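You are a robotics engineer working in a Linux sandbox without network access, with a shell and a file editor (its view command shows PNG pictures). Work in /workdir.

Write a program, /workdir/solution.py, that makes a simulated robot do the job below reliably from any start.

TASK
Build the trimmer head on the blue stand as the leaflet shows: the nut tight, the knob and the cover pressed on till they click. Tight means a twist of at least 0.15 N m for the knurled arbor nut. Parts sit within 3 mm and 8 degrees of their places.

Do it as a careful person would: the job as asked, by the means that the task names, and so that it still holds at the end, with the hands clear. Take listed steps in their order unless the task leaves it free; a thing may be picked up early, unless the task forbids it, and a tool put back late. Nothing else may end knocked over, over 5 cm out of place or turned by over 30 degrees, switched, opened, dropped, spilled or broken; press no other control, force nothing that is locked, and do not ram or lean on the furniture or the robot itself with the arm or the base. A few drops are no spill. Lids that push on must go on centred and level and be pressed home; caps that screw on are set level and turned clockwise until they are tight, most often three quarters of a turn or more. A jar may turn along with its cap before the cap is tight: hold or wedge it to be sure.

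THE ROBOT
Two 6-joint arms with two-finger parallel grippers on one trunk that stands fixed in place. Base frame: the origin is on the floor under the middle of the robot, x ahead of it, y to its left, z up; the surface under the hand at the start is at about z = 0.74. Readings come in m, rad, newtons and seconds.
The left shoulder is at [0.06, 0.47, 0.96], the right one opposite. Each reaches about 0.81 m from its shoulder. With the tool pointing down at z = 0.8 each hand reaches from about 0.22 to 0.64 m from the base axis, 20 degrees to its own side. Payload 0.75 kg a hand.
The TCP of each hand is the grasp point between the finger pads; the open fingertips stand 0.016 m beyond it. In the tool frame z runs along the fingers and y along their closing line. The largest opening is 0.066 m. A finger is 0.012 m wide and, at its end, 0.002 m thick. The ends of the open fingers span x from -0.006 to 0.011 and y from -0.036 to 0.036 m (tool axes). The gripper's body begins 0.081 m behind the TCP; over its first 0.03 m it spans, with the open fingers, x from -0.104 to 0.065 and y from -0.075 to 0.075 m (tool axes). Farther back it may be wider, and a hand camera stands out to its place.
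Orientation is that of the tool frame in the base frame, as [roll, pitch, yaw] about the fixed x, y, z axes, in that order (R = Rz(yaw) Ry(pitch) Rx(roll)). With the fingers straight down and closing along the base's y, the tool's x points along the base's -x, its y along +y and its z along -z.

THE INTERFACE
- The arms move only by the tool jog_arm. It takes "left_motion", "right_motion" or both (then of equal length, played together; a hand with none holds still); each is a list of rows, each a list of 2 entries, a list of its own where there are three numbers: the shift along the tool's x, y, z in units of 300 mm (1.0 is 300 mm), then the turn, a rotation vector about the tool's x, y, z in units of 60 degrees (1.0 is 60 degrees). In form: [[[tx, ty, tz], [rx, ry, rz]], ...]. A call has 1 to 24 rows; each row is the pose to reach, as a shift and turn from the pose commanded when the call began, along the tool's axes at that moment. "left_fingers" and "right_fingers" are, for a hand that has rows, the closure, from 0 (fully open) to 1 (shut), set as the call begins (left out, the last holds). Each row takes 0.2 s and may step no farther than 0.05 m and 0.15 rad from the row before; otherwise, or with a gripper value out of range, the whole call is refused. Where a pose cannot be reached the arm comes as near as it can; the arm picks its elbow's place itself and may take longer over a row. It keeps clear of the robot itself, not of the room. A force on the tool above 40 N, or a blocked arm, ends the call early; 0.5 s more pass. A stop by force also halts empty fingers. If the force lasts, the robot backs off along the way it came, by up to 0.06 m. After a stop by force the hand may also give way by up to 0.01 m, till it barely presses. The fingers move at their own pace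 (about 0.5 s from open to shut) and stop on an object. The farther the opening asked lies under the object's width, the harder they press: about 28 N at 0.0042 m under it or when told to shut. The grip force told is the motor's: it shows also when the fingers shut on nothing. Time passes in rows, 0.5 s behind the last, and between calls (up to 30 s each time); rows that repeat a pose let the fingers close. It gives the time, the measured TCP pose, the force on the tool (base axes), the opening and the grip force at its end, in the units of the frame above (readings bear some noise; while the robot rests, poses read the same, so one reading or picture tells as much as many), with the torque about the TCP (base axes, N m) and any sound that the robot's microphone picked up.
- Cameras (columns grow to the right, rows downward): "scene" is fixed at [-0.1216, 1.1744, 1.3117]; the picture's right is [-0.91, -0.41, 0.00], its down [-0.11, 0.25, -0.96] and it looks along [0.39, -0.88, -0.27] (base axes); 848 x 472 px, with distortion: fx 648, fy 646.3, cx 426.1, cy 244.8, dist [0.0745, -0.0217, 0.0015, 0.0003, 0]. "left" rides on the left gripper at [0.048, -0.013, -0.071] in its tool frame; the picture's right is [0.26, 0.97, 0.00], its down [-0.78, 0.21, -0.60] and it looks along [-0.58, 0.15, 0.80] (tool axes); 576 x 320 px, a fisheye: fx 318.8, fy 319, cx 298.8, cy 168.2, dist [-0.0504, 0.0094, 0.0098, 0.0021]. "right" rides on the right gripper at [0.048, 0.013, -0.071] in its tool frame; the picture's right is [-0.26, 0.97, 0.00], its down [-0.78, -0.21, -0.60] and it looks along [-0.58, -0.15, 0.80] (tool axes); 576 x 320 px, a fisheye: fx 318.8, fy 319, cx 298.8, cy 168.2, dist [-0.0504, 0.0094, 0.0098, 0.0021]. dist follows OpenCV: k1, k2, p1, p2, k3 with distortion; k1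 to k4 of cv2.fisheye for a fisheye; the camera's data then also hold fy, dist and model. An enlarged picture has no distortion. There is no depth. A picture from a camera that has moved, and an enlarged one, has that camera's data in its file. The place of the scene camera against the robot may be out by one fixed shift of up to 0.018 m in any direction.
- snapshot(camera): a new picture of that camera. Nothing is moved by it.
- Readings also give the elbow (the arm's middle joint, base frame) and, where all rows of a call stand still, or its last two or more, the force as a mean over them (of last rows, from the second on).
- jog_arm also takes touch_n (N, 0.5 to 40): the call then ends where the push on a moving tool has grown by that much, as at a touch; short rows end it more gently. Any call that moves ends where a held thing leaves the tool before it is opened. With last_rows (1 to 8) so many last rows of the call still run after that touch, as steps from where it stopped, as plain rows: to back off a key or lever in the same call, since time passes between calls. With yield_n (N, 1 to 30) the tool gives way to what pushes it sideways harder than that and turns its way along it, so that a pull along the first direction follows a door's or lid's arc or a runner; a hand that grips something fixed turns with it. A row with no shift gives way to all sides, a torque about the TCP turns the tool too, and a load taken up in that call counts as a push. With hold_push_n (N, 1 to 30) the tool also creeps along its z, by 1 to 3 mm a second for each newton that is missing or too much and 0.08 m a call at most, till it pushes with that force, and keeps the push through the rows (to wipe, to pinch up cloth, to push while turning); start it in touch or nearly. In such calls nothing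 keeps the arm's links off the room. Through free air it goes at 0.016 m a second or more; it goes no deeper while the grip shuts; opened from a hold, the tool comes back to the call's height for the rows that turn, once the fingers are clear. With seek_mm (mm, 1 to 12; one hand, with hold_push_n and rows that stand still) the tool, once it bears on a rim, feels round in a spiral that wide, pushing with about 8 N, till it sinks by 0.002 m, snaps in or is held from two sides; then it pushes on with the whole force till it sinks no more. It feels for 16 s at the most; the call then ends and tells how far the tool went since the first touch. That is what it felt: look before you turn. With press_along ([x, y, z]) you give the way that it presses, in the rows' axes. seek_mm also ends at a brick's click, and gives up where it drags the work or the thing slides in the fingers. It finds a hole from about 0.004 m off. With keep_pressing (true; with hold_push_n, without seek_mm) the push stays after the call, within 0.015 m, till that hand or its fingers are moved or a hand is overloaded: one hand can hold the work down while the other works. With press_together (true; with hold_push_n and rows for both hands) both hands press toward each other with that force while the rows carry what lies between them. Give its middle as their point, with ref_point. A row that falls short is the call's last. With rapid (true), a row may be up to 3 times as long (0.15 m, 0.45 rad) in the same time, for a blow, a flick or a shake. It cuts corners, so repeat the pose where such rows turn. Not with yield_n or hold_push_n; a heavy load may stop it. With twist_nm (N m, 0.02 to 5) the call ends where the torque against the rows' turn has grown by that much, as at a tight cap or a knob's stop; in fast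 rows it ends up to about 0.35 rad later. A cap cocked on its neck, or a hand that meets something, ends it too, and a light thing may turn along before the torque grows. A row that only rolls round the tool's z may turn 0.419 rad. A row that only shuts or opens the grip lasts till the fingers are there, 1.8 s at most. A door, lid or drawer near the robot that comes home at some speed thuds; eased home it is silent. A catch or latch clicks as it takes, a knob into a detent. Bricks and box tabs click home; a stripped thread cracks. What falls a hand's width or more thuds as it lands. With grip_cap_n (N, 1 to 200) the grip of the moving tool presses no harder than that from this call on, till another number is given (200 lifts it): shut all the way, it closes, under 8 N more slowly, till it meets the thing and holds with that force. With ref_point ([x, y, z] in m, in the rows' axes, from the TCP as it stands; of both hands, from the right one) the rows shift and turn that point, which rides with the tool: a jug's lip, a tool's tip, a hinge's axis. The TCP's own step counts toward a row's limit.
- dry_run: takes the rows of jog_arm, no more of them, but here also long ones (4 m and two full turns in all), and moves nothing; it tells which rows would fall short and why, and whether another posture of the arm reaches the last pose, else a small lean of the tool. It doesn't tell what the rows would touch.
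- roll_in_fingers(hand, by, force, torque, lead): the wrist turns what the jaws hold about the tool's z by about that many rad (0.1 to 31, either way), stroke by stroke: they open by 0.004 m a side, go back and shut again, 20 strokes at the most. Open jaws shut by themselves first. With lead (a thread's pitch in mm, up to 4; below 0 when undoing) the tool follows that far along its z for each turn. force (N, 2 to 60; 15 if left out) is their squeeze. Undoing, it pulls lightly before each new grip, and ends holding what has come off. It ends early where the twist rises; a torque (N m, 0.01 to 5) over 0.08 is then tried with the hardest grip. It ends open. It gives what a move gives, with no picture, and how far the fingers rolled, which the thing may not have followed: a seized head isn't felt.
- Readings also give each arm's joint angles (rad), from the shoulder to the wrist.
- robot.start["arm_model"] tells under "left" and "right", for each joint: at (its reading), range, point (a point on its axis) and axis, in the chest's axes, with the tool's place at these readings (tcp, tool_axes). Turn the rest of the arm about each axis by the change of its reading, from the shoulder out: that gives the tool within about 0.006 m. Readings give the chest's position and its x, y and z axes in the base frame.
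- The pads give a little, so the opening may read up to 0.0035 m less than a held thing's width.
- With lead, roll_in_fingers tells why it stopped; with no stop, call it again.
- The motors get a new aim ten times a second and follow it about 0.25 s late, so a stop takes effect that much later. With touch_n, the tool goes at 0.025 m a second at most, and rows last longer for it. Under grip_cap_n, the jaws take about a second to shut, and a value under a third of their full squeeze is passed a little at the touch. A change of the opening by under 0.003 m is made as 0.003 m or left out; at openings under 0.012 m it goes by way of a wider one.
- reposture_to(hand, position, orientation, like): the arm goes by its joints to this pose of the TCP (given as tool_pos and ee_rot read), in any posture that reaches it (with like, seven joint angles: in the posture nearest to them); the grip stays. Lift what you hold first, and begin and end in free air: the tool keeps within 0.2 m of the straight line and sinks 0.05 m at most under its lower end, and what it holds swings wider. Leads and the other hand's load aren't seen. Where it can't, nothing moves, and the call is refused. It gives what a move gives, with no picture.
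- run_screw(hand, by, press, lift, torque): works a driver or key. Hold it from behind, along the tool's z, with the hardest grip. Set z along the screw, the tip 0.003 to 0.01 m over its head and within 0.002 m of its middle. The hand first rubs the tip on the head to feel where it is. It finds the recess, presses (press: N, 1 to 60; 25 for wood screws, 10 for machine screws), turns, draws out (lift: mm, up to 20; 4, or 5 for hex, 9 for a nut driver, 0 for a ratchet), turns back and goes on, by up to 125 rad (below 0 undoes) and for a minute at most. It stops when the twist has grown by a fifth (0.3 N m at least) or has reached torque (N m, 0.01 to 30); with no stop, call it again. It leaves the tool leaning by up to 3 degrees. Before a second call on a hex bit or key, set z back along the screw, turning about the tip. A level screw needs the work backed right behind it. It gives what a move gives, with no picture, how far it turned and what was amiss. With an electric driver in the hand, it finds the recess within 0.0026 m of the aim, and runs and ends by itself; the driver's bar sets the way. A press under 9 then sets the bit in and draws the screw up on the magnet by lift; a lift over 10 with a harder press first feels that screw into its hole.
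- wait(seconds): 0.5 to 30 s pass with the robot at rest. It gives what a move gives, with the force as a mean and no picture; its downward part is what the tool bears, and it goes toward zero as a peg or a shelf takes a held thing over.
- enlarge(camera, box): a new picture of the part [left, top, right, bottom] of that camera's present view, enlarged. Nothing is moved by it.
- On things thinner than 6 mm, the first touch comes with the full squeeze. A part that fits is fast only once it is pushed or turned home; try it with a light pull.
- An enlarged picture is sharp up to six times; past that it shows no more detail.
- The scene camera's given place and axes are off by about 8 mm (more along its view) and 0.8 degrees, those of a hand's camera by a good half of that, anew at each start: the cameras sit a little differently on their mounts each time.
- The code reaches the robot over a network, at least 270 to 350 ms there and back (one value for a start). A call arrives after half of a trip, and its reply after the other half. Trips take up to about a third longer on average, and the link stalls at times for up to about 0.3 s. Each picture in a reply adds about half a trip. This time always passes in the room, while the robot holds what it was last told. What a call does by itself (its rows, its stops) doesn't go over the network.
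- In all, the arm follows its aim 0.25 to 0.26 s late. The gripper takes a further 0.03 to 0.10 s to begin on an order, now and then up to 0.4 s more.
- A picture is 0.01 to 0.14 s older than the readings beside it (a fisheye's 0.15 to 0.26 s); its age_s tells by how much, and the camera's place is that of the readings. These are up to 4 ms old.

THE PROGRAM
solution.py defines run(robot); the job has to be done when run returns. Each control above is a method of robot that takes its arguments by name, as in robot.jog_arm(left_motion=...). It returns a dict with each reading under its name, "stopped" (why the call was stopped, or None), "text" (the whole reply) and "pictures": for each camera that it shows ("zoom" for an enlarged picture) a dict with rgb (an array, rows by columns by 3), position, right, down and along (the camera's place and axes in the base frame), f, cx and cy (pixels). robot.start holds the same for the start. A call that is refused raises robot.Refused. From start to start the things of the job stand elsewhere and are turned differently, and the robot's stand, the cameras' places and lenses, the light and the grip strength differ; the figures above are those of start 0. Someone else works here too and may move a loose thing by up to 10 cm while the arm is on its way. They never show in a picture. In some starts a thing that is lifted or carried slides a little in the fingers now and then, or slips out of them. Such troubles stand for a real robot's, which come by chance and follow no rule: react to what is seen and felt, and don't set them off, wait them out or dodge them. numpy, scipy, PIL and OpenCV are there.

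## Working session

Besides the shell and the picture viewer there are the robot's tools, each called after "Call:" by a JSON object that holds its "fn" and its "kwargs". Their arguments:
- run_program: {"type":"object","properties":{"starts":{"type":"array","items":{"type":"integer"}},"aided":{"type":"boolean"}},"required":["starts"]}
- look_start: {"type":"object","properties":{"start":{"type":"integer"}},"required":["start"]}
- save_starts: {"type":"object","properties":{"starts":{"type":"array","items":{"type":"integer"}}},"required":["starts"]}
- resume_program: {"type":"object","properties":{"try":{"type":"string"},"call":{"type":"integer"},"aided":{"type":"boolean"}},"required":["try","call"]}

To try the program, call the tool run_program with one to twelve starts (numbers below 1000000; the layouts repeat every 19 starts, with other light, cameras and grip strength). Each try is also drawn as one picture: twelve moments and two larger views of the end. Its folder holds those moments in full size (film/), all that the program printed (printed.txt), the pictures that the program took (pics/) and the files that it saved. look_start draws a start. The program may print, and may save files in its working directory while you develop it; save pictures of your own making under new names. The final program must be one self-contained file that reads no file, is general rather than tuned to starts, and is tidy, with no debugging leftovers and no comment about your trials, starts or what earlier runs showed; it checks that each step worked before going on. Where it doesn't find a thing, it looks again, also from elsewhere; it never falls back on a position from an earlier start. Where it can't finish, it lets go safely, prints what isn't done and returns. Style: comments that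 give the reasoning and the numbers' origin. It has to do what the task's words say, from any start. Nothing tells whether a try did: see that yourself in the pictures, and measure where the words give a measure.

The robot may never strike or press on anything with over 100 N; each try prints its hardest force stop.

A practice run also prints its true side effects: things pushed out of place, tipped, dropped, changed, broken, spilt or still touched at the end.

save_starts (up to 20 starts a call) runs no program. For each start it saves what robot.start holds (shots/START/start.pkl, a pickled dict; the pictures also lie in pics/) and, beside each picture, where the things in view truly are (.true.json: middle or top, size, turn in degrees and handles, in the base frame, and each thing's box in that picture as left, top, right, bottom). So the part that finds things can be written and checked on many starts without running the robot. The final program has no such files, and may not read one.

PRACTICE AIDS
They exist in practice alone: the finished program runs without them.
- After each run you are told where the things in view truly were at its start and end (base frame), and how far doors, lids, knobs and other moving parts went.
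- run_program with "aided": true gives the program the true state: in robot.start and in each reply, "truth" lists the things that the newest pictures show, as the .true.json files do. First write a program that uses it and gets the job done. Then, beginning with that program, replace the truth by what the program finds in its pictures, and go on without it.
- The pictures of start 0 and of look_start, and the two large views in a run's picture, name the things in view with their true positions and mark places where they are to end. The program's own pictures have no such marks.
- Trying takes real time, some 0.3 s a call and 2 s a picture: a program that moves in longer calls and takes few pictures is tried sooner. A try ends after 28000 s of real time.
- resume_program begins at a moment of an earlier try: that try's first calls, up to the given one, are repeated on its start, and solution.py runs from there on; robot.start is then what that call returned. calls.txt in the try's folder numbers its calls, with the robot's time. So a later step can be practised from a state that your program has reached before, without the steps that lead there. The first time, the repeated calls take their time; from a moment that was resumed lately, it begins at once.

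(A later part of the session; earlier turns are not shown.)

```bash
cd /workdir && cat > lg.sh <<'E'
#!/bin/bash
# lg.sh run start from to [exclude regex]
awk -F'[][ ]' -v a=$3 -v b=$4 '$2>=a && $2<=b' runs/$1_start$2/log.txt | grep -v -E "${5:-travel}" | sed 's/  */ /g; s/\[ /[/g; s/ \]/]/g' | cut -c1-520
E
chmod +x lg.sh; ./lg.sh 030 3 620 705; echo; ./lg.sh 030 0 672 745 | grep -v "see\|held"; echo; ./lg.sh 030 3 265 277 | cut -c1-100; ./lg.sh 030 0 266 277| cut -c1-100
```

```text
[621 1245] held spr0.60/212 d [1. 0.2 -1.1 0.3 0.8 4.3] w 25.9 err [-3.2 3.1 -0.1] tilt 1/2 yaw 62/26
[623 1247] held spr0.64/209 d [0.2 0.1 -0.1 0.4 0.1 4.4] w 25.9 err [-4. 3.4 1.6] tilt 1/1 yaw 63/31
[633 1272] lower |[-1.2 -0.6 20.8] F-0 |[-0.9 -1.5 17.6] F1 |[-0.6 -0.4 15.6] F2 |[-0.6 -0.6 12.4] F2 |[-0.9 -0.3 10.6] F1 |[-0.2 -0.9 8.1] F1 |[-0.3 -0.8 6.5] F1 |[-0.4 -0.2 4.6] F1 |[-0.4 -0.2 2.2] F2 |[0.6 0.7 1.8] F6
[638 1279] see r sta0.65/595 d [0.5 -0.6 -0.2 -0.1 -0.1 -0.1] err [-3.4 2.6 -1.9] tilt 0/0 yaw 87/87
[639 1279] see r spr0.66/139 d [-0.1 0.4 1.5 0.2 0.1 -0.3] err [-3.5 2.1 -0.2] tilt 0/0 yaw 67/35
[639 1279] MOUNTED spring [0.4 0.1 39.5] tilt 0.2 yaw -19.5
[641 1283] see r spo0.73/454 d [0.9 0.7 1.2 0. -0. -0.] err [-3.1 3.1 1.3] tilt 0/0 yaw -0/-78
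[641 1283] ## spo:r20/53
[643 1286] see r spo0.74/365 d [-0.6 0. -1.7 -0. 0.1 -0.] err [-3.6 3.1 -0.4] tilt 0/0 yaw -0/-78
[652 1307] lower |[-0.2 3.4 28.5] F-0 |[1. 3.2 32.4] F2 |[-2.6 0.9 24.9] F2 |[-1.4 1. 17.9] F0 |[-2.3 1.8 12.5] F1 |[-2.7 1. 4.] F1 |[-1.6 1.3 -2.] F0
[653 1309] grip 36.6 32.1 [-1.9 -1.4 0.1]
[655 1311] held spo0.69/342 spo0.69/341 d [-3. -0.4 -2.2 -0.4 0.1 0.1] w 36.6 err [-3.7 2.8 -0.3] tilt 1/1 yaw -0/-78
[655 1311] ## >16/49
[657 1316] see r sta0.69/362 d [0.7 -0.2 -1.4 -0.1 0.1 0.6] err [-2.7 2.4 -3.3] tilt 0/0 yaw 87/87
[659 1319] held spo0.71/342 d [0. 0. -0. -0.1 0.1 0.] w 36.6 err [-4. 2.5 -0.5] tilt 1/1 yaw 18/-61
[672 1358] lower |[-2.1 -1.9 33.8] F-1 |[-2.9 -1.8 30.2] F-1 |[-1.9 -1.5 26.5] F2 |[-1.5 -1.9 24.3] F4 |[-0.8 -0.2 22.9] F3 |[-0.1 1.9 21.] F4 |[0.5 2.8 19.9] F7 |[1. 3.9 18.7] F6* |[1.4 4.3 17.8] F2* |[-1. 0.8 12.] F1* |[-0.1 2.7 10.4] F6 |[0. 3.3 8.8] F7 |[0.1 2.9 8.6] F5
[673 1360] ## !673 spool stops 9 mm above its seat!
[674 1360] held spo0.70/334 spo0.70/336 d [2.8 0.1 -1.2 -0.1 6. 0.] w 36.6 err [-3.1 3. -0.2] tilt 1/1 yaw 18/-58
[674 1360] ## >22/47
[676 1363] see r sta0.69/417 d [-0.3 0.1 0.8 0.1 -0.1 -0.1] err [-3. 2.5 -2.6] tilt 0/0 yaw 87/87
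[678 1366] held spo0.72/337 d [0. 0. 0. -0. 0. 0.] w 36.6 err [-4. 3. -0.1] tilt 0/0 yaw 18/-58
[691 1405] lower |[-1.5 -0.9 34.] F-0 |[-3.8 -1.8 28.3] F0 |[-3.5 -1.1 24.5] F-0 |[-3.2 -0.7 21.] F2 |[-3.1 -0.7 15.6] F1 |[-2.7 -0.6 9.4] F0 |[-0.9 1.1 7.3] F5 |[-1.7 -0.2 4.3] F2 |[-0.2 0.9 4.] F3 |[-0.7 0.8 2.5] F5* |[0.3 1.8 2.6] F6 |[-0.4 1.8 2.7] F7* |[-0.6 2.1 2.8] F6*
[692 1407] ## !692 spool stops 3 mm above its seat!
[693 1407] held spo0.71/329 d [0.2 0. -0.1 -0. 0.4 0.] w 36.6 err [-3.8 2.4 0.2] tilt 2/3 yaw 20/-57
[693 1407] ## _23/47
[695 1411] held spo0.71/333 d [-0.1 0. 0. -0. -0.1 0.] w 36.6 err [-4.5 3. 0.] tilt 0/0 yaw 52/-25
[700 1424] lower |[-0.8 -2.7 9.5] F-1 |[-1.6 -3.1 7.7] F-0 |[-0.6 -2.5 5.9] F1 |[-0.1 -1.4 4.7] F3 |[-0.4 0.1 4.7] F3

[680 1531] lower |[-0.2 -0.9 20.1] F2 |[-1.8 -1.6 16.4] F1 |[-0.3 -0.4 14.2] F1 |[-0.9 0. 11.5] F2 |[-0.8 -0.8 9.] F2 |[-0.3 -1.3 2.8] F0 |[-0.4 -0.2 1.] F2 |[0.6 0.7 0.4] F5
[686 1539] MOUNTED spring [-0.3 1. 38.4] tilt 0.2 yaw 74.9
[688 1544] ## spo:r20/43
[702 1578] lower |[-0.4 0.4 29.5] F2 |[0.3 0.3 26.7] F2 |[0.5 1.6 24.5] F2 |[-0.1 -0.1 20.4] F1 |[-0.5 0.1 17.2] F1 |[-0.2 0.1 11.9] F1 |[-0.1 0.1 6.8] F2 |[0.4 0.6 4.6] F2 |[-0.4 -0.8 1.1] F1 |[0.5 0.1 -0.3] F2
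[703 1579] grip 36.6 28.2 [-0.7 -1.6 0.9]
[705 1582] ## >20/55
[723 1634] lower |[-0.2 -0.3 35.5] F-1 |[-0.6 -1.2 31.5] F0 |[-0.8 -0.7 29.1] F0 |[-0.3 -1.2 26.6] F0 |[-0. -1. 22.9] F-1 |[-0.1 1.1 21.1] F3 |[0.8 2. 20.9] F6 |[0.7 1. 17.1] F2* |[1.4 1.8 16.7] F4 |[-0.9 1.7 13.3] F3* |[0.9 2.3 12.9] F3 |[-0.2 -1.1 7.] F1* |[1.9 0.8 6.1] F3 |[1.6 1.2 5.8] F4
[724 1635] ## !724 spool stops 6 mm above its seat!
[725 1635] ## >21/54
[740 1671] lower |[0.2 -0.1 37.4] F-1 |[-0.7 -1. 33.5] F-0 |[-0.3 -0.1 31.1] F1 |[0.2 -0.2 27.4] F0 |[-0.9 -0.5 24.3] F-0 |[0.6 -0.3 22.] F1 |[-0.3 -0.7 14.3] F0 |[-0.1 1.1 10.6] F1 |[-0.6 -1.9 3.3] F1 |[0.6 -0.1 1.8] F2 |[-1.4 -1.4 -2.8] F0

[265 594] roll -2.7 q -2.71 True [1.2 1.8 2.3] M [7. -5. -8.] w 28.5
[266 596] grip 18.5 31.6 [0.7 0. 0.2]
[267 602] roll 2.7 q 2.69 True [1.9 0.2 1.9] M [-6. 0. 9.] w 18.1
[269 603] stroke 0.06 (np.float64(5.397108552774206), False) [(122.0, 0.787), (90.0, 0.791), (88.0, 
[270 607] roll -2.3 q -2.33 True [1.1 1.2 7.7] M [-9. 1. -8.] w 28.5
[271 609] grip 18.5 31.6 [1.9 0.5 -0.3]
[272 613] roll 2.3 q 2.32 True [0.5 -1. 7.6] M [9. -27. 12.] w 18.5
[274 614] stroke 0.06 (np.float64(4.647148359054928), False) [(-95.0, 0.786), (88.0, 0.791), (87.0, 
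[275 618] roll -1.2 q -1.26 True [2.7 3.5 11.9] M [-5. -4. -4.] w 28.5
[276 619] grip 0.0 22.3 [6. 7.2 -2.1]
[276 619] ## !276 fingers missed the nut!
[277 619] stroke 0.06 None [(-95.0, 0.786), (88.0, 0.791), (87.0, 0.766)]
[266 639] grip 18.5 28.4 [2.7 -2.6 2.]
[267 642] STOP/HEARD stopped in row 8 (left hand): the torque grew by the amount asked; the commande
[267 642] roll 1.2 q 0.89 False [-0.1 0.6 0.1] M [-10. -1. -18.] w 18.9
[269 644] stroke 0.06 (np.float64(2.127619135242625), True) [(130.0, 0.786), (179.0, 0.791), (-1.0, 
[270 646] roll -0.8 q -0.81 True [2.2 -2.5 8.3] M [-8. -3. -4.] w 27.8
[271 648] grip 18.5 27.8 [0.1 1. -3.8]
[272 650] STOP/HEARD stopped in row 3 (left hand): the torque grew by the amount asked; the commande
[272 650] roll 0.8 q -0.69 False [1.2 -0.6 8.4] M [2. 11. -14.] w 18.9
[274 651] stroke 0.15 (np.float64(0.11615141311689159), True) [(130.0, 0.786), (179.0, 0.791), (-1.0
[275 654] roll -0.8 q -0.82 True [3.8 -4.5 12.3] M [4. 9. -6.] w 28.5
[276 655] grip 0.0 21.8 [0. 0.2 -3.]
[276 655] ## !276 fingers missed the nut!
[277 655] stroke 0.2 None [(130.0, 0.786), (179.0, 0.791), (-1.0, 0.766)]
```

```bash
cd /workdir && ls && wc -l src/* dev/*
```

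```text
build.sh
cal007.pkl
dev
dv.py
ed.py
fing.pkl
lg.sh
lying.pkl
maps.py
maps2.py
mock.py
mont.py
pics
plot.py
runs
shapes_dev.py
shots
solution.py
src
src_ctx3
standobs.pkl
start0
t1.py
t10.py
t11.py
t12.py
t13.py
t14.py
t2.py
t3.py
t4.py
t5.py
t6.py
t7.py
t8.py
t9.py
t9b.py
t9c.py
truth.py
v
   114 src/00_head.py
   149 src/10_shape.py
   216 src/15_parts.py
   252 src/20_fit.py
    88 src/25_colour.py
   374 src/30_arm.py
    48 src/40_calibrate.py
    90 src/50_terrain.py
   148 src/60_plan.py
   270 src/70_bench.py
   317 src/80_job.py
    42 dev/base0.py
    65 dev/base1.py
    43 dev/c2.py
    44 dev/c3.py
    48 dev/c4.py
    44 dev/collect.py
    18 dev/e1.py
    31 dev/e2.py
    22 dev/e3.py
    32 dev/e4.py
    71 dev/h.py
   101 dev/log.py
    19 dev/m1.py
    29 dev/m2.py
    26 dev/m3.py
   100 dev/p.py
  2801 total
```

```bash
cd /workdir && cat src/00_head* src/30_arm*
```

```text
"""Builds the trimmer head on the blue stand.

The leaflet's order: housing on the stand's key, washer, nut, two eyelets, spring,
spool, knob, cover.

The arms read their pose several degrees wrong and their joints stick, while the fits
have about a millimetre of play. So each part has an edge model that is fitted to
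enlarged pictures of the hand cameras, and each grasp and each fit is steered by where
part, fingers and seat lie to one another in such pictures.

Poses are 4 x 4 matrices in metres and radians; the part models are in millimetres.
"""
from collections import namedtuple
from contextlib import suppress
from functools import cached_property
from itertools import product

import cv2
import numpy as np
from scipy.optimize import least_squares
from scipy.spatial.transform import Rotation

MM = 1e-3
DEG = np.pi / 180
UP = np.array([0.0, 0.0, 1.0])
TABLE = 0.74


class Trouble(Exception):
    """A step did not work out; the text says what was seen or felt."""


# ----------------------------------------------------------------------------- poses

def rot(v):
    """Rotation matrix of a rotation vector."""
    return cv2.Rodrigues(np.asarray(v, float))[0]


def rotvec(R):
    return Rotation.from_matrix(R).as_rotvec()


def pose(R=None, p=(0, 0, 0)):
    T = np.eye(4)
    T[:3, 3] = p
    if R is not None:
        T[:3, :3] = R
    return T


def inv(T):
    return pose(T[:3, :3].T, -T[:3, :3].T @ T[:3, 3])


def apply(T, points):
    return np.asarray(points) @ T[:3, :3].T + T[:3, 3]


def shift(x=0.0, y=0.0, z=0.0):
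    return pose(None, (x, y, z))


def spin(angle):
    return pose(rot(UP * angle))


def raised(T, height):
    return shift(z=height) @ T


def norm(v):
    return float(np.linalg.norm(v))


def unit(v):
    return np.asarray(v, float) / max(norm(v), 1e-12)


def wrap(angle, period=2 * np.pi):
    return (angle + period / 2) % period - period / 2


def between(a, b):
    """The angle between two directions."""
    return float(np.arccos(np.clip(unit(a) @ unit(b), -1, 1)))


def swing(a, b):
    """The least rotation that takes direction a to direction b."""
    return rot(unit(np.cross(a, b)) * between(a, b))


def heading(v):
    return float(np.arctan2(v[1], v[0]))


def flat(angle):
    return np.array([np.cos(angle), np.sin(angle), 0.0])


def levelled(T):
    return shift(*T[:3, 3]) @ spin(heading(T[:, 0]))


def nudged(T, d):
    """T shifted by d[:3] and turned about its own origin by d[3:], both in outer axes."""
    return pose(rot(d[3:]) @ T[:3, :3], T[:3, 3] + d[:3])


def gap(A, B):
    """The d for which nudged(A, d) is B."""
    return np.r_[B[:3, 3] - A[:3, 3], rotvec(B[:3, :3] @ A[:3, :3].T)]


# ------------------------------------------------------------------------------ arms

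# From each joint to the next one with the arm straight up, as the robot's arm model has it.
LINKS = np.array([[0, 0, 0], [0.05955, 0, 0.3], [0, 0, 0.3], [0, 0, 0], [0, 0, 0.19975], [0, 0, 0]])
JOINTS = [0, 1, 3, 4, 5, 6]     # the third of the seven readings is a dummy
STIFFNESS = np.array([66, 185, 290, 70, 250, 20])   # N m / rad: force readings against aim less angle
# Where the hand cameras are said to sit on their tools (the mean of their given poses).
MOUNTS = {"left": pose(rot([-0.5438, -0.4190, 1.2641]), [0.0492, -0.0123, -0.0714]),
          "right": pose(rot([-0.4477, -0.5827, 1.7595]), [0.0467, 0.0123, -0.0718])}
# The middle between the fingertips' ends, in the tool frame. All hand poses below are of this point.
TIP = shift(0.0027, 0.0, 0.0174)
WRIST_TO_TIP = LINKS[4, 2] + TIP[2, 3]
OPEN = 0.066
# Upper arm and forearm add up to 0.606 m; the rest is room for the aim's lead.
STRETCH = 0.592


def hand_down(facing, lean=0.0):
    """Fingers down, the camera looking toward heading facing, the tips leaning that way."""
    return rot(UP * facing) @ rot([0, -lean, 0]) @ np.diag([-1.0, 1.0, -1.0])


def lifted(poses, heights):
    poses = np.array(poses)
    poses[..., 2, 3] += heights
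    return poses


class Arm:
    """One arm, steered by its joints.

    Each joint is a spring to its aim with dry friction: it stands still until the aim leads
    by some milliradians. The class keeps track of the aim and adds that lead to it."""

    def __init__(self, robot, side):
        self.robot, self.side = robot, side
        self.mirror = 1 if side == "right" else -1
        self.shoulder = np.array([0.06, -0.47 * self.mirror, 0.96])
        self.axes = np.array([[0, 0, self.mirror], [0, 1, 0]])[[0, 1, 1, 0, 1, 0]]
        self.limits = np.array(robot.start["arm_model"][side]["range"])[JOINTS]
        self.offsets = np.zeros(6)      # true joint angles less the read ones
        self.mount, self.fingertips = MOUNTS[side], TIP
        self.lens = robot.start["pictures"][side]
        self.drift = np.zeros(6)        # how far the dead bands lie off their usual places
        self.load = self.grasp = None   # the part in the hand, and how it was taken
        self.hold = None                # its pose from the fingertips
        self.shut, self.clicks = False, 0
        self.read(robot.start)
        self.aim = self.q.copy()

    # --- kinematics

    def tool(self, q, point=(0, 0, 0)):
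        """The tool's pose at these joint angles, and the Jacobian of a point of it."""
        T, axes, pivots = shift(*self.shoulder), [], []
        for axis, link, angle in zip(self.axes, LINKS, q):
            axes.append(T[:3, :3] @ axis)
            pivots.append(T[:3, 3])
            T = T @ pose(rot(axis * angle)) @ shift(*link)
        return T, np.vstack([np.cross(axes, apply(T, point) - pivots).T, np.array(axes).T])

    def tips(self, q=None):
        return self.tool((self.q if q is None else q) + self.offsets)[0] @ self.fingertips

    def eye(self, q=None):
        return self.tool((self.q if q is None else q) + self.offsets)[0] @ self.mount

    def jacobian(self, q, point=(0, 0, 0)):
        return self.tool(q + self.offsets, apply(self.fingertips, point))[1]

    def solve(self, tools):
        """Joint angles for a stack of tool poses, and how far each puts the wrist from the shoulder."""
        wrist = tools[:, :3, 3] - LINKS[4, 2] * tools[:, :3, 2] - self.shoulder
        upper, fore, crank = norm(LINKS[1]), LINKS[2, 2], np.arctan2(LINKS[1, 0], LINKS[1, 2])
        stretch = np.linalg.norm(wrist, axis=1)
        bend = np.arccos(np.clip((stretch ** 2 - upper ** 2 - fore ** 2) / (2 * upper * fore), -1, 1))
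        waist = np.arctan2(wrist[:, 1], wrist[:, 0])
        slope = np.arccos(wrist[:, 2] / stretch) - np.arctan2(fore * np.sin(bend), upper + fore * np.cos(bend))
        M = Rotation.from_euler("zy", np.c_[-waist, -slope - bend]).as_matrix() @ tools[:, :3, :3]
        return np.c_[self.mirror * waist, slope - crank, bend + crank,
                     self.mirror * np.arctan2(M[:, 1, 2], M[:, 0, 2]), np.arccos(np.clip(M[:, 2, 2], -1, 1)),
                     self.mirror * np.arctan2(M[:, 2, 1], -M[:, 2, 0])], stretch

    def postures(self, poses):
        """The joint readings that truly put the fingertips at these poses, the stretch, and
        which are possible. A straight wrist is singular, so it is kept bent."""
        q, stretch = self.solve(poses @ inv(self.fingertips))
        q -= self.offsets
        inside = ((q > self.limits[:, 0] + 0.02) & (q < self.limits[:, 1] - 0.02)).all(1)
        return q, stretch, inside & (q[:, 4] > 0.12) & (q[:, 2] > 0.4) & (stretch < STRETCH + 0.006)

    def strain(self, poses):
        """What it costs to work at these poses: the arm's tremor grows toward full stretch,
        and the wrist steers badly when it is nearly straight or rolled far."""
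        q, stretch, possible = self.postures(poses)
        possible &= (stretch < STRETCH) & (q[:, 4] > 0.3) & (np.abs(q[:, 3]) < 1.9) & (np.abs(q[:, 5]) < 2.9)
        cost = ((np.maximum(stretch - 0.54, 0) / 0.04) ** 2 + (np.maximum(0.6 - q[:, 4], 0) / 0.3) ** 2
                + 0.1 * q[:, 3] ** 2 + 0.04 * q[:, 5] ** 2)
        return np.where(possible, cost, np.inf)

    def need(self, T):
        q, _, possible = self.postures(T[None])
        if not possible[0]:
            raise Trouble(f"the {self.side} arm does not reach {np.round(T[:3, 3], 3)}")
        return q[0]

    def distance(self, points):
        return np.linalg.norm((points - self.shoulder)[..., :2], axis=-1)

    def bearing(self, point):
        return heading(point - self.shoulder)

    def drawn_in(self, T, stretch=STRETCH):
        """T moved level toward the shoulder, as far as is needed to be within reach."""
        wrist = apply(T @ inv(self.fingertips), -LINKS[4]) - self.shoulder
        excess = norm(wrist[:2]) - np.sqrt(stretch ** 2 - wrist[2] ** 2)
        return shift(*-max(excess, 0) * flat(heading(wrist))) @ T

    def steered(self, q, point, goal):
        """q with the wrist turned so that a point of the hand is plumb over goal. Shoulder and
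        elbow jump by millimetres when they are reversed, the wrist does not."""
        q = q.copy()
        for _ in range(2):
            miss = (goal - apply(self.tips(q), point))[:2]
            q[3:5] += np.linalg.solve(self.jacobian(q, point)[:2, 3:5], miss)
        return q

    # --- readings and commands

    def read(self, reply):
        name = self.side + "_"
        T = pose(Rotation.from_euler("xyz", reply[name + "ee_rot"]).as_matrix(), reply[name + "tool_pos"])
        # The tool's pose is read ten times finer than the joint angles are.
        coarse, fine = np.array(reply[name + "joint angles"])[JOINTS], self.solve(T[None])[0][0]
        self.q = fine if np.abs(fine - coarse).max() < 0.03 else coarse
        self.force = np.array(reply[name + "contact_force"])
        self.moment = np.array(reply[name + "moment"])
        self.width = reply[name + "gripper_width"]
        self.listen(reply)

    def listen(self, reply):
        heard = [line for line in reply["text"].splitlines() if line.startswith("heard")]
        self.clicks += any("snap" in line or "click" in line for line in heard)
        return reply

    def dead_band(self, q):
        """The middle and the half width of the leads at which the joints stand still. The
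        shoulder's grow with the weight's lever. (Measured as aim less reading, in free air.)"""
        lever = 0.306 * np.sin(q[1]) + 0.3 * np.sin(q[1] + q[2])
        return (self.drift + [0, -0.038 * lever, -0.008, 0, 0, 0],
                np.array([0.006, 0.028 * lever, 0.007, 0.003, 0.0025, 0.006]))

    def lead_for(self, force):
        """The lead with which the joints make the fingertips press with this force. A lead
        straight down would also shove sideways as hard, since the joints differ in stiffness."""
        return self.jacobian(self.q)[:3].T @ force / STIFFNESS

    def play(self, aims, **options):
        """Sends joint aims, one a row. Tells whether they ran to their end without the asked stop."""
        for first in range(0, len(aims), 24):
            base, rows = inv(self.tool(self.aim)[0]), []
            for aim in aims[first:first + 24]:
                D = base @ self.tool(aim)[0]
                rows.append([list(D[:3, 3] / 0.3), list(rotvec(D[:3, :3]) / (np.pi / 3))])
            reply = self.robot.jog_arm(**{self.side + "_motion": rows}, **options)
            self.read(reply)
            self.aim = np.array(self.q if reply["stopped"] else aim)
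            if self.load and (self.width < 1.5 * MM or "left the tool" in (reply["stopped"] or "")):
                part, self.load = self.load, None
                part.lose(self.tips() @ self.hold)
                raise Trouble(f"the {part.shape.name} slipped out of the fingers")
            if reply["stopped"]:
                if "twist_nm" in options and "torque grew" in reply["stopped"]:
                    return False
                raise Trouble(reply["stopped"])
        return True

    def rows_to(self, start, end, stride=0.04):
        """Joint angles from start to end, in steps that a row may take."""
        rates = np.array([self.tool(start + share * (end - start))[1] @ (end - start) for share in (0, 0.5, 1)])
        n = int(np.linalg.norm(rates.reshape(3, 2, 3) / [[stride], [0.125]], axis=2).max()) + 1
        return [start + (end - start) * k / n for k in range(1, n + 1)]

    def follow(self, poses, stride):
        """Takes the fingertips through these poses in straight lines, each joint with its lead."""
        end, line = self.need(poses[-1]), []
        for a, b in zip([self.tips()] + poses, poses):
            way = gap(a, b)
            n = int(max(norm(way[:3]) / stride, norm(way[3:]) / 0.13)) + 1
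            line += [self.drawn_in(nudged(a, way * k / n)) for k in range(1, n + 1)]
        path, _, possible = self.postures(np.array(line))
        start, aims, before, way = self.q, [self.aim], self.q, np.zeros(6)
        for q in [*path[:-1][possible[:-1]], end]:
            way = np.where(np.abs(q - before) > 1e-5, np.sign(q - before), way)
            middle, half = self.dead_band(q)
            aims += self.rows_to(aims[-1], q + middle + way * half)
            before = q
        self.play(aims[1:])
        # A joint that slid ends at its dead band's edge; this keeps track of where the band lies.
        lead = self.aim - self.q - middle
        expected = np.where((self.q - start) * way > 0.002, way * half, np.clip(lead, -half, half))
        self.drift += np.clip(lead - expected, -0.008, 0.008) * [0.5, 0.5, 0.5, 0.2, 0.25, 0.3]

    def line_to(self, T):
        self.follow([T], 0.008)

    def rise(self, height):
        self.line_to(self.drawn_in(raised(self.tips(), height)))

    def headroom(self, poses, terrain):
        """How far the hand and its load have to be raised at these poses to pass over everything."""
        points = np.vstack([Fingers(self.width).skin, HAND_BODY])
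        if self.load:
            points = np.vstack([points, apply(self.hold, self.load.shape.skin[::7])])
        return np.maximum(0.018 - terrain.room(poses, points, 15), 0)

    def travel(self, T, terrain):
        """Up as far as the things on the way make it necessary, across, and down to T."""
        if self.shut and not self.load:     # a step was broken off, perhaps with the fingers on the stand
            self.grip(self.width + 0.01)
        start, end = [self.need(self.drawn_in(raised(at, 0.015))) for at in (self.tips(), T)]
        poses = np.array([self.tips(q) for q in [start] + self.rows_to(start, end, 0.025)])
        z = poses[:, 2, 3] + self.headroom(poses, terrain)
        z = np.minimum(np.maximum.accumulate(z), np.maximum.accumulate(z[::-1])[::-1])
        z = np.max([z, np.r_[z[1:], 0], np.r_[0, z[:-1]]], 0)
        self.follow([self.drawn_in(at) for at in lifted(poses, z - poses[:, 2, 3])] + [raised(T, 0.01), T], 0.03)

    def parked(self):
        return pose(hand_down(0), self.shoulder + [0.25, 0, 0.07])

    def start_up(self):
        """Goes to the parking pose by an absolute command, which makes the aim known."""
        q = self.need(self.parked())
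        self.aim = q + self.dead_band(q)[0]
        T = self.tool(self.aim)[0]
        self.read(self.robot.reposture_to(
            hand=self.side, position=list(T[:3, 3]), like=list(np.insert(self.aim, 2, 0)),
            orientation=list(Rotation.from_matrix(T[:3, :3]).as_euler("xyz"))))
        self.grip(OPEN)

    def grip(self, opening):
        """Sets the fingers' opening, 0 to grip; the arm rests in the middle of its dead bands."""
        self.shut = opening == 0
        if self.shut or abs(min(opening, OPEN) - self.width) > 1.5 * MM:
            rest = self.rows_to(self.aim, self.q + self.dead_band(self.q)[0])
            self.play(rest + rest[-1:] * 3, **{self.side + "_fingers": float(np.clip(1 - opening / OPEN, 0, 1))})

    # --- moves in touch

    def sink(self, T, point, depth, sway, turns):
        """One step down, a point of the hand kept plumb over where T has it. The wrist circles
        meanwhile: at rest the friction is so high that no chamfer would guide the part."""
        q = self.need(raised(self.tips(), -depth))
        q[0] = self.q[0]
        q[5] += gap(self.tips(q), T)[3:] @ self.jacobian(q)[3:, 5]
        q = self.steered(q, point, apply(T, point))
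        middle, half = self.dead_band(q)
        end = q + middle + half * np.clip((q - self.q) / 0.002, -1, 1) * [0, 0.7, 0.7, 0, 0, 1]
        n, aims = 6 * turns + 2, []
        for k in range(1, n + 1):
            swerve = sway / WRIST_TO_TIP * min(1, 1.3 * np.sin(np.pi * k / n)) * flat(k * np.pi / 3)
            aims.append(self.aim + (end - self.aim) * min(1, k / 4) + np.r_[0, 0, 0, swerve])
        self.play(aims)

    def lower(self, T, point=(0, 0, 0), floor=0.0, patience=0, entry=0.0):
        """Lowers the hand toward T till it is floor above it or bears on something, and gives
        its height over T. A step of 2.8 mm that is held up pushes with about 4 N, too little
        to turn a part in the pads. With patience, it then feels round in wider circles."""
        def height():
            return apply(self.tips(), point)[2] - apply(T, point)[2]

        stuck, sway = False, 1.2 * MM
        for _ in range(2):
            if height() > entry and norm((apply(self.tips(), point) - apply(T, point))[:2]) > 2 * MM:
                self.sink(T, point, 0, sway, 1)
        for _ in range(40):
            before = height()
            if before < floor + 0.8 * MM:
                break
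            step = min(5 * MM if 9 * MM < before < entry - 6 * MM else 2.8 * MM, before - floor + 0.3 * MM)
            self.sink(T, point, step, sway, 3 if stuck else 1)
            stuck = before - height() < 0.3 * step
            patience -= stuck
            if stuck and (patience < 0 or height() < 1.8 * MM):
                break
            sway = min(sway + MM, 4 * MM) if stuck else 1.2 * MM
        return height()

    def press(self, clicks):
        """Presses down ever harder, up to just under the robot's stop at 40 N, till one more
        click than so many is heard."""
        aside = np.zeros(3)
        for newtons in 9, 15, 21, 26, 30, 33, 35:
            aim = self.q + self.dead_band(self.q)[0] + self.lead_for(aside - newtons * UP)
            self.play(self.rows_to(self.aim, aim, 0.004) + [aim])
            aside[:2] += 0.4 * self.force[:2]
            if self.clicks > clicks or norm(self.force) > 34:
                break
        self.play(self.rows_to(self.aim, self.q + self.dead_band(self.q)[0], 0.01))

    def drag(self, way):
        """Moves the fingertips level by way against friction. Each step adds to the push what
        the last one fell short, and to the leads what the hand strayed from the line."""
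        start, along, push, lead = self.tips(), unit(way), 0.0, np.zeros(6)
        done = wanted = 0.0
        for _ in range(int(norm(way) / 0.01) + 8):
            push = np.clip(push + 400 * (wanted - done), 0, 24)
            lead += 0.6 * (self.need(shift(*along * done) @ start) - self.q)
            wanted = min(done + 0.012, norm(way))
            q = self.need(shift(*along * wanted) @ start)
            self.play(self.rows_to(self.aim, q + self.dead_band(q)[0] + lead + self.lead_for(push * along), 0.006))
            done = (self.tips() - start)[:3, 3] @ along
            if done > norm(way) - 0.003:
                break
        self.play(self.rows_to(self.aim, self.q + self.dead_band(self.q)[0], 0.01))

    def roll(self, angle, axis, depth=0.0, **options):
        """Rolls the hand to this angle (clockwise from above) and lowers it by the shoulder.
        The fingertips lie 3 mm off the last joint's axis, so the wrist keeps them over axis."""
        turn = self.mirror * angle - self.q[5]
        way = np.array([0, -depth / self.jacobian(self.q)[2, 1], 0, 0, 0, turn])
        middle, half = self.dead_band(self.q)
        lead = middle + half * np.sign(way)
        n = max(int(abs(turn) / 0.4) + 1, 4)
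        aims = [self.steered(self.q + way * k / n, (0, 0, 0), axis) + lead for k in range(1, n + 1)]
        return self.play(aims + aims[-1:], rapid=True, **options)

    def stroke(self, point, angle, twist):
        """Rolls the open fingers back round point, grips, turns clockwise by angle and lets go.
        Gives how far they turned, and whether they were stopped by that twist (N m)."""
        high = self.tips()[2, 3] - point[2]
        self.roll(-angle / 2, point, high - MM if high > 2 * MM else 0)
        self.grip(0)
        if self.width < 0.015:
            raise Trouble("the fingers missed the nut")
        start = self.q[5]
        resisted = not self.roll(angle / 2, point, twist_nm=twist)
        self.grip(0.028)
        return abs(self.q[5] - start), resisted

    # --- the hand's camera

    def gaze(self, point, distance, turn=0.0, lean=0.0, off=0.47, lowest=TABLE + 0.13):
        """A hand pose whose camera sees point from about so far, off rad from the fingers'
        direction: 0.47 is between the fingertips. Turn is from facing outward."""
        camera = apply(inv(self.fingertips), self.mount[:3, 3])
        ray = unit([-np.tan(off), camera[1] / camera[2], 1])
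        for outward in np.arange(0, 0.55, 0.05):
            R = rot(np.cross(flat(self.bearing(point)), UP) * outward) @ hand_down(self.bearing(point) + turn, lean)
            high_enough = (lowest - point[2] + (R @ camera)[2]) / -(R @ ray)[2]
            T = pose(R, point - R @ (camera + ray * max(distance, high_enough)))
            if self.postures(T[None])[1][0] < 0.575:
                break
        return self.drawn_in(T, 0.58)

    def screens(self):
        """What the hand puts in its own camera's way."""
        held = [(self.load.shape, self.tips() @ self.hold)] if self.load else []
        return [(Fingers(self.width), self.tips())] + held

    def glance(self):
        picture = self.listen(self.robot.snapshot(camera=self.side))["pictures"][self.side]
        return Glance(picture, self.eye(), self.screens())

    def look(self, point, radius):
        """An enlarged picture of what lies within radius of a point, as far as it is in view."""
        size = np.array(self.lens["rgb"].shape[1::-1])
        half = self.lens["f"] * np.arctan2(radius, norm(point - self.eye()[:3, 3]))
        half = int(np.clip(half, 48, size[1] // 2))     # under 48 px it gets no sharper
        x, y = np.clip(fisheye(self.lens, self.eye(), point), half, size - half).astype(int).tolist()
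        reply = self.robot.enlarge(camera=self.side, box=[x - half, y - half, x + half, y + half])
        return View(self.listen(reply)["pictures"]["zoom"], self.eye())
```

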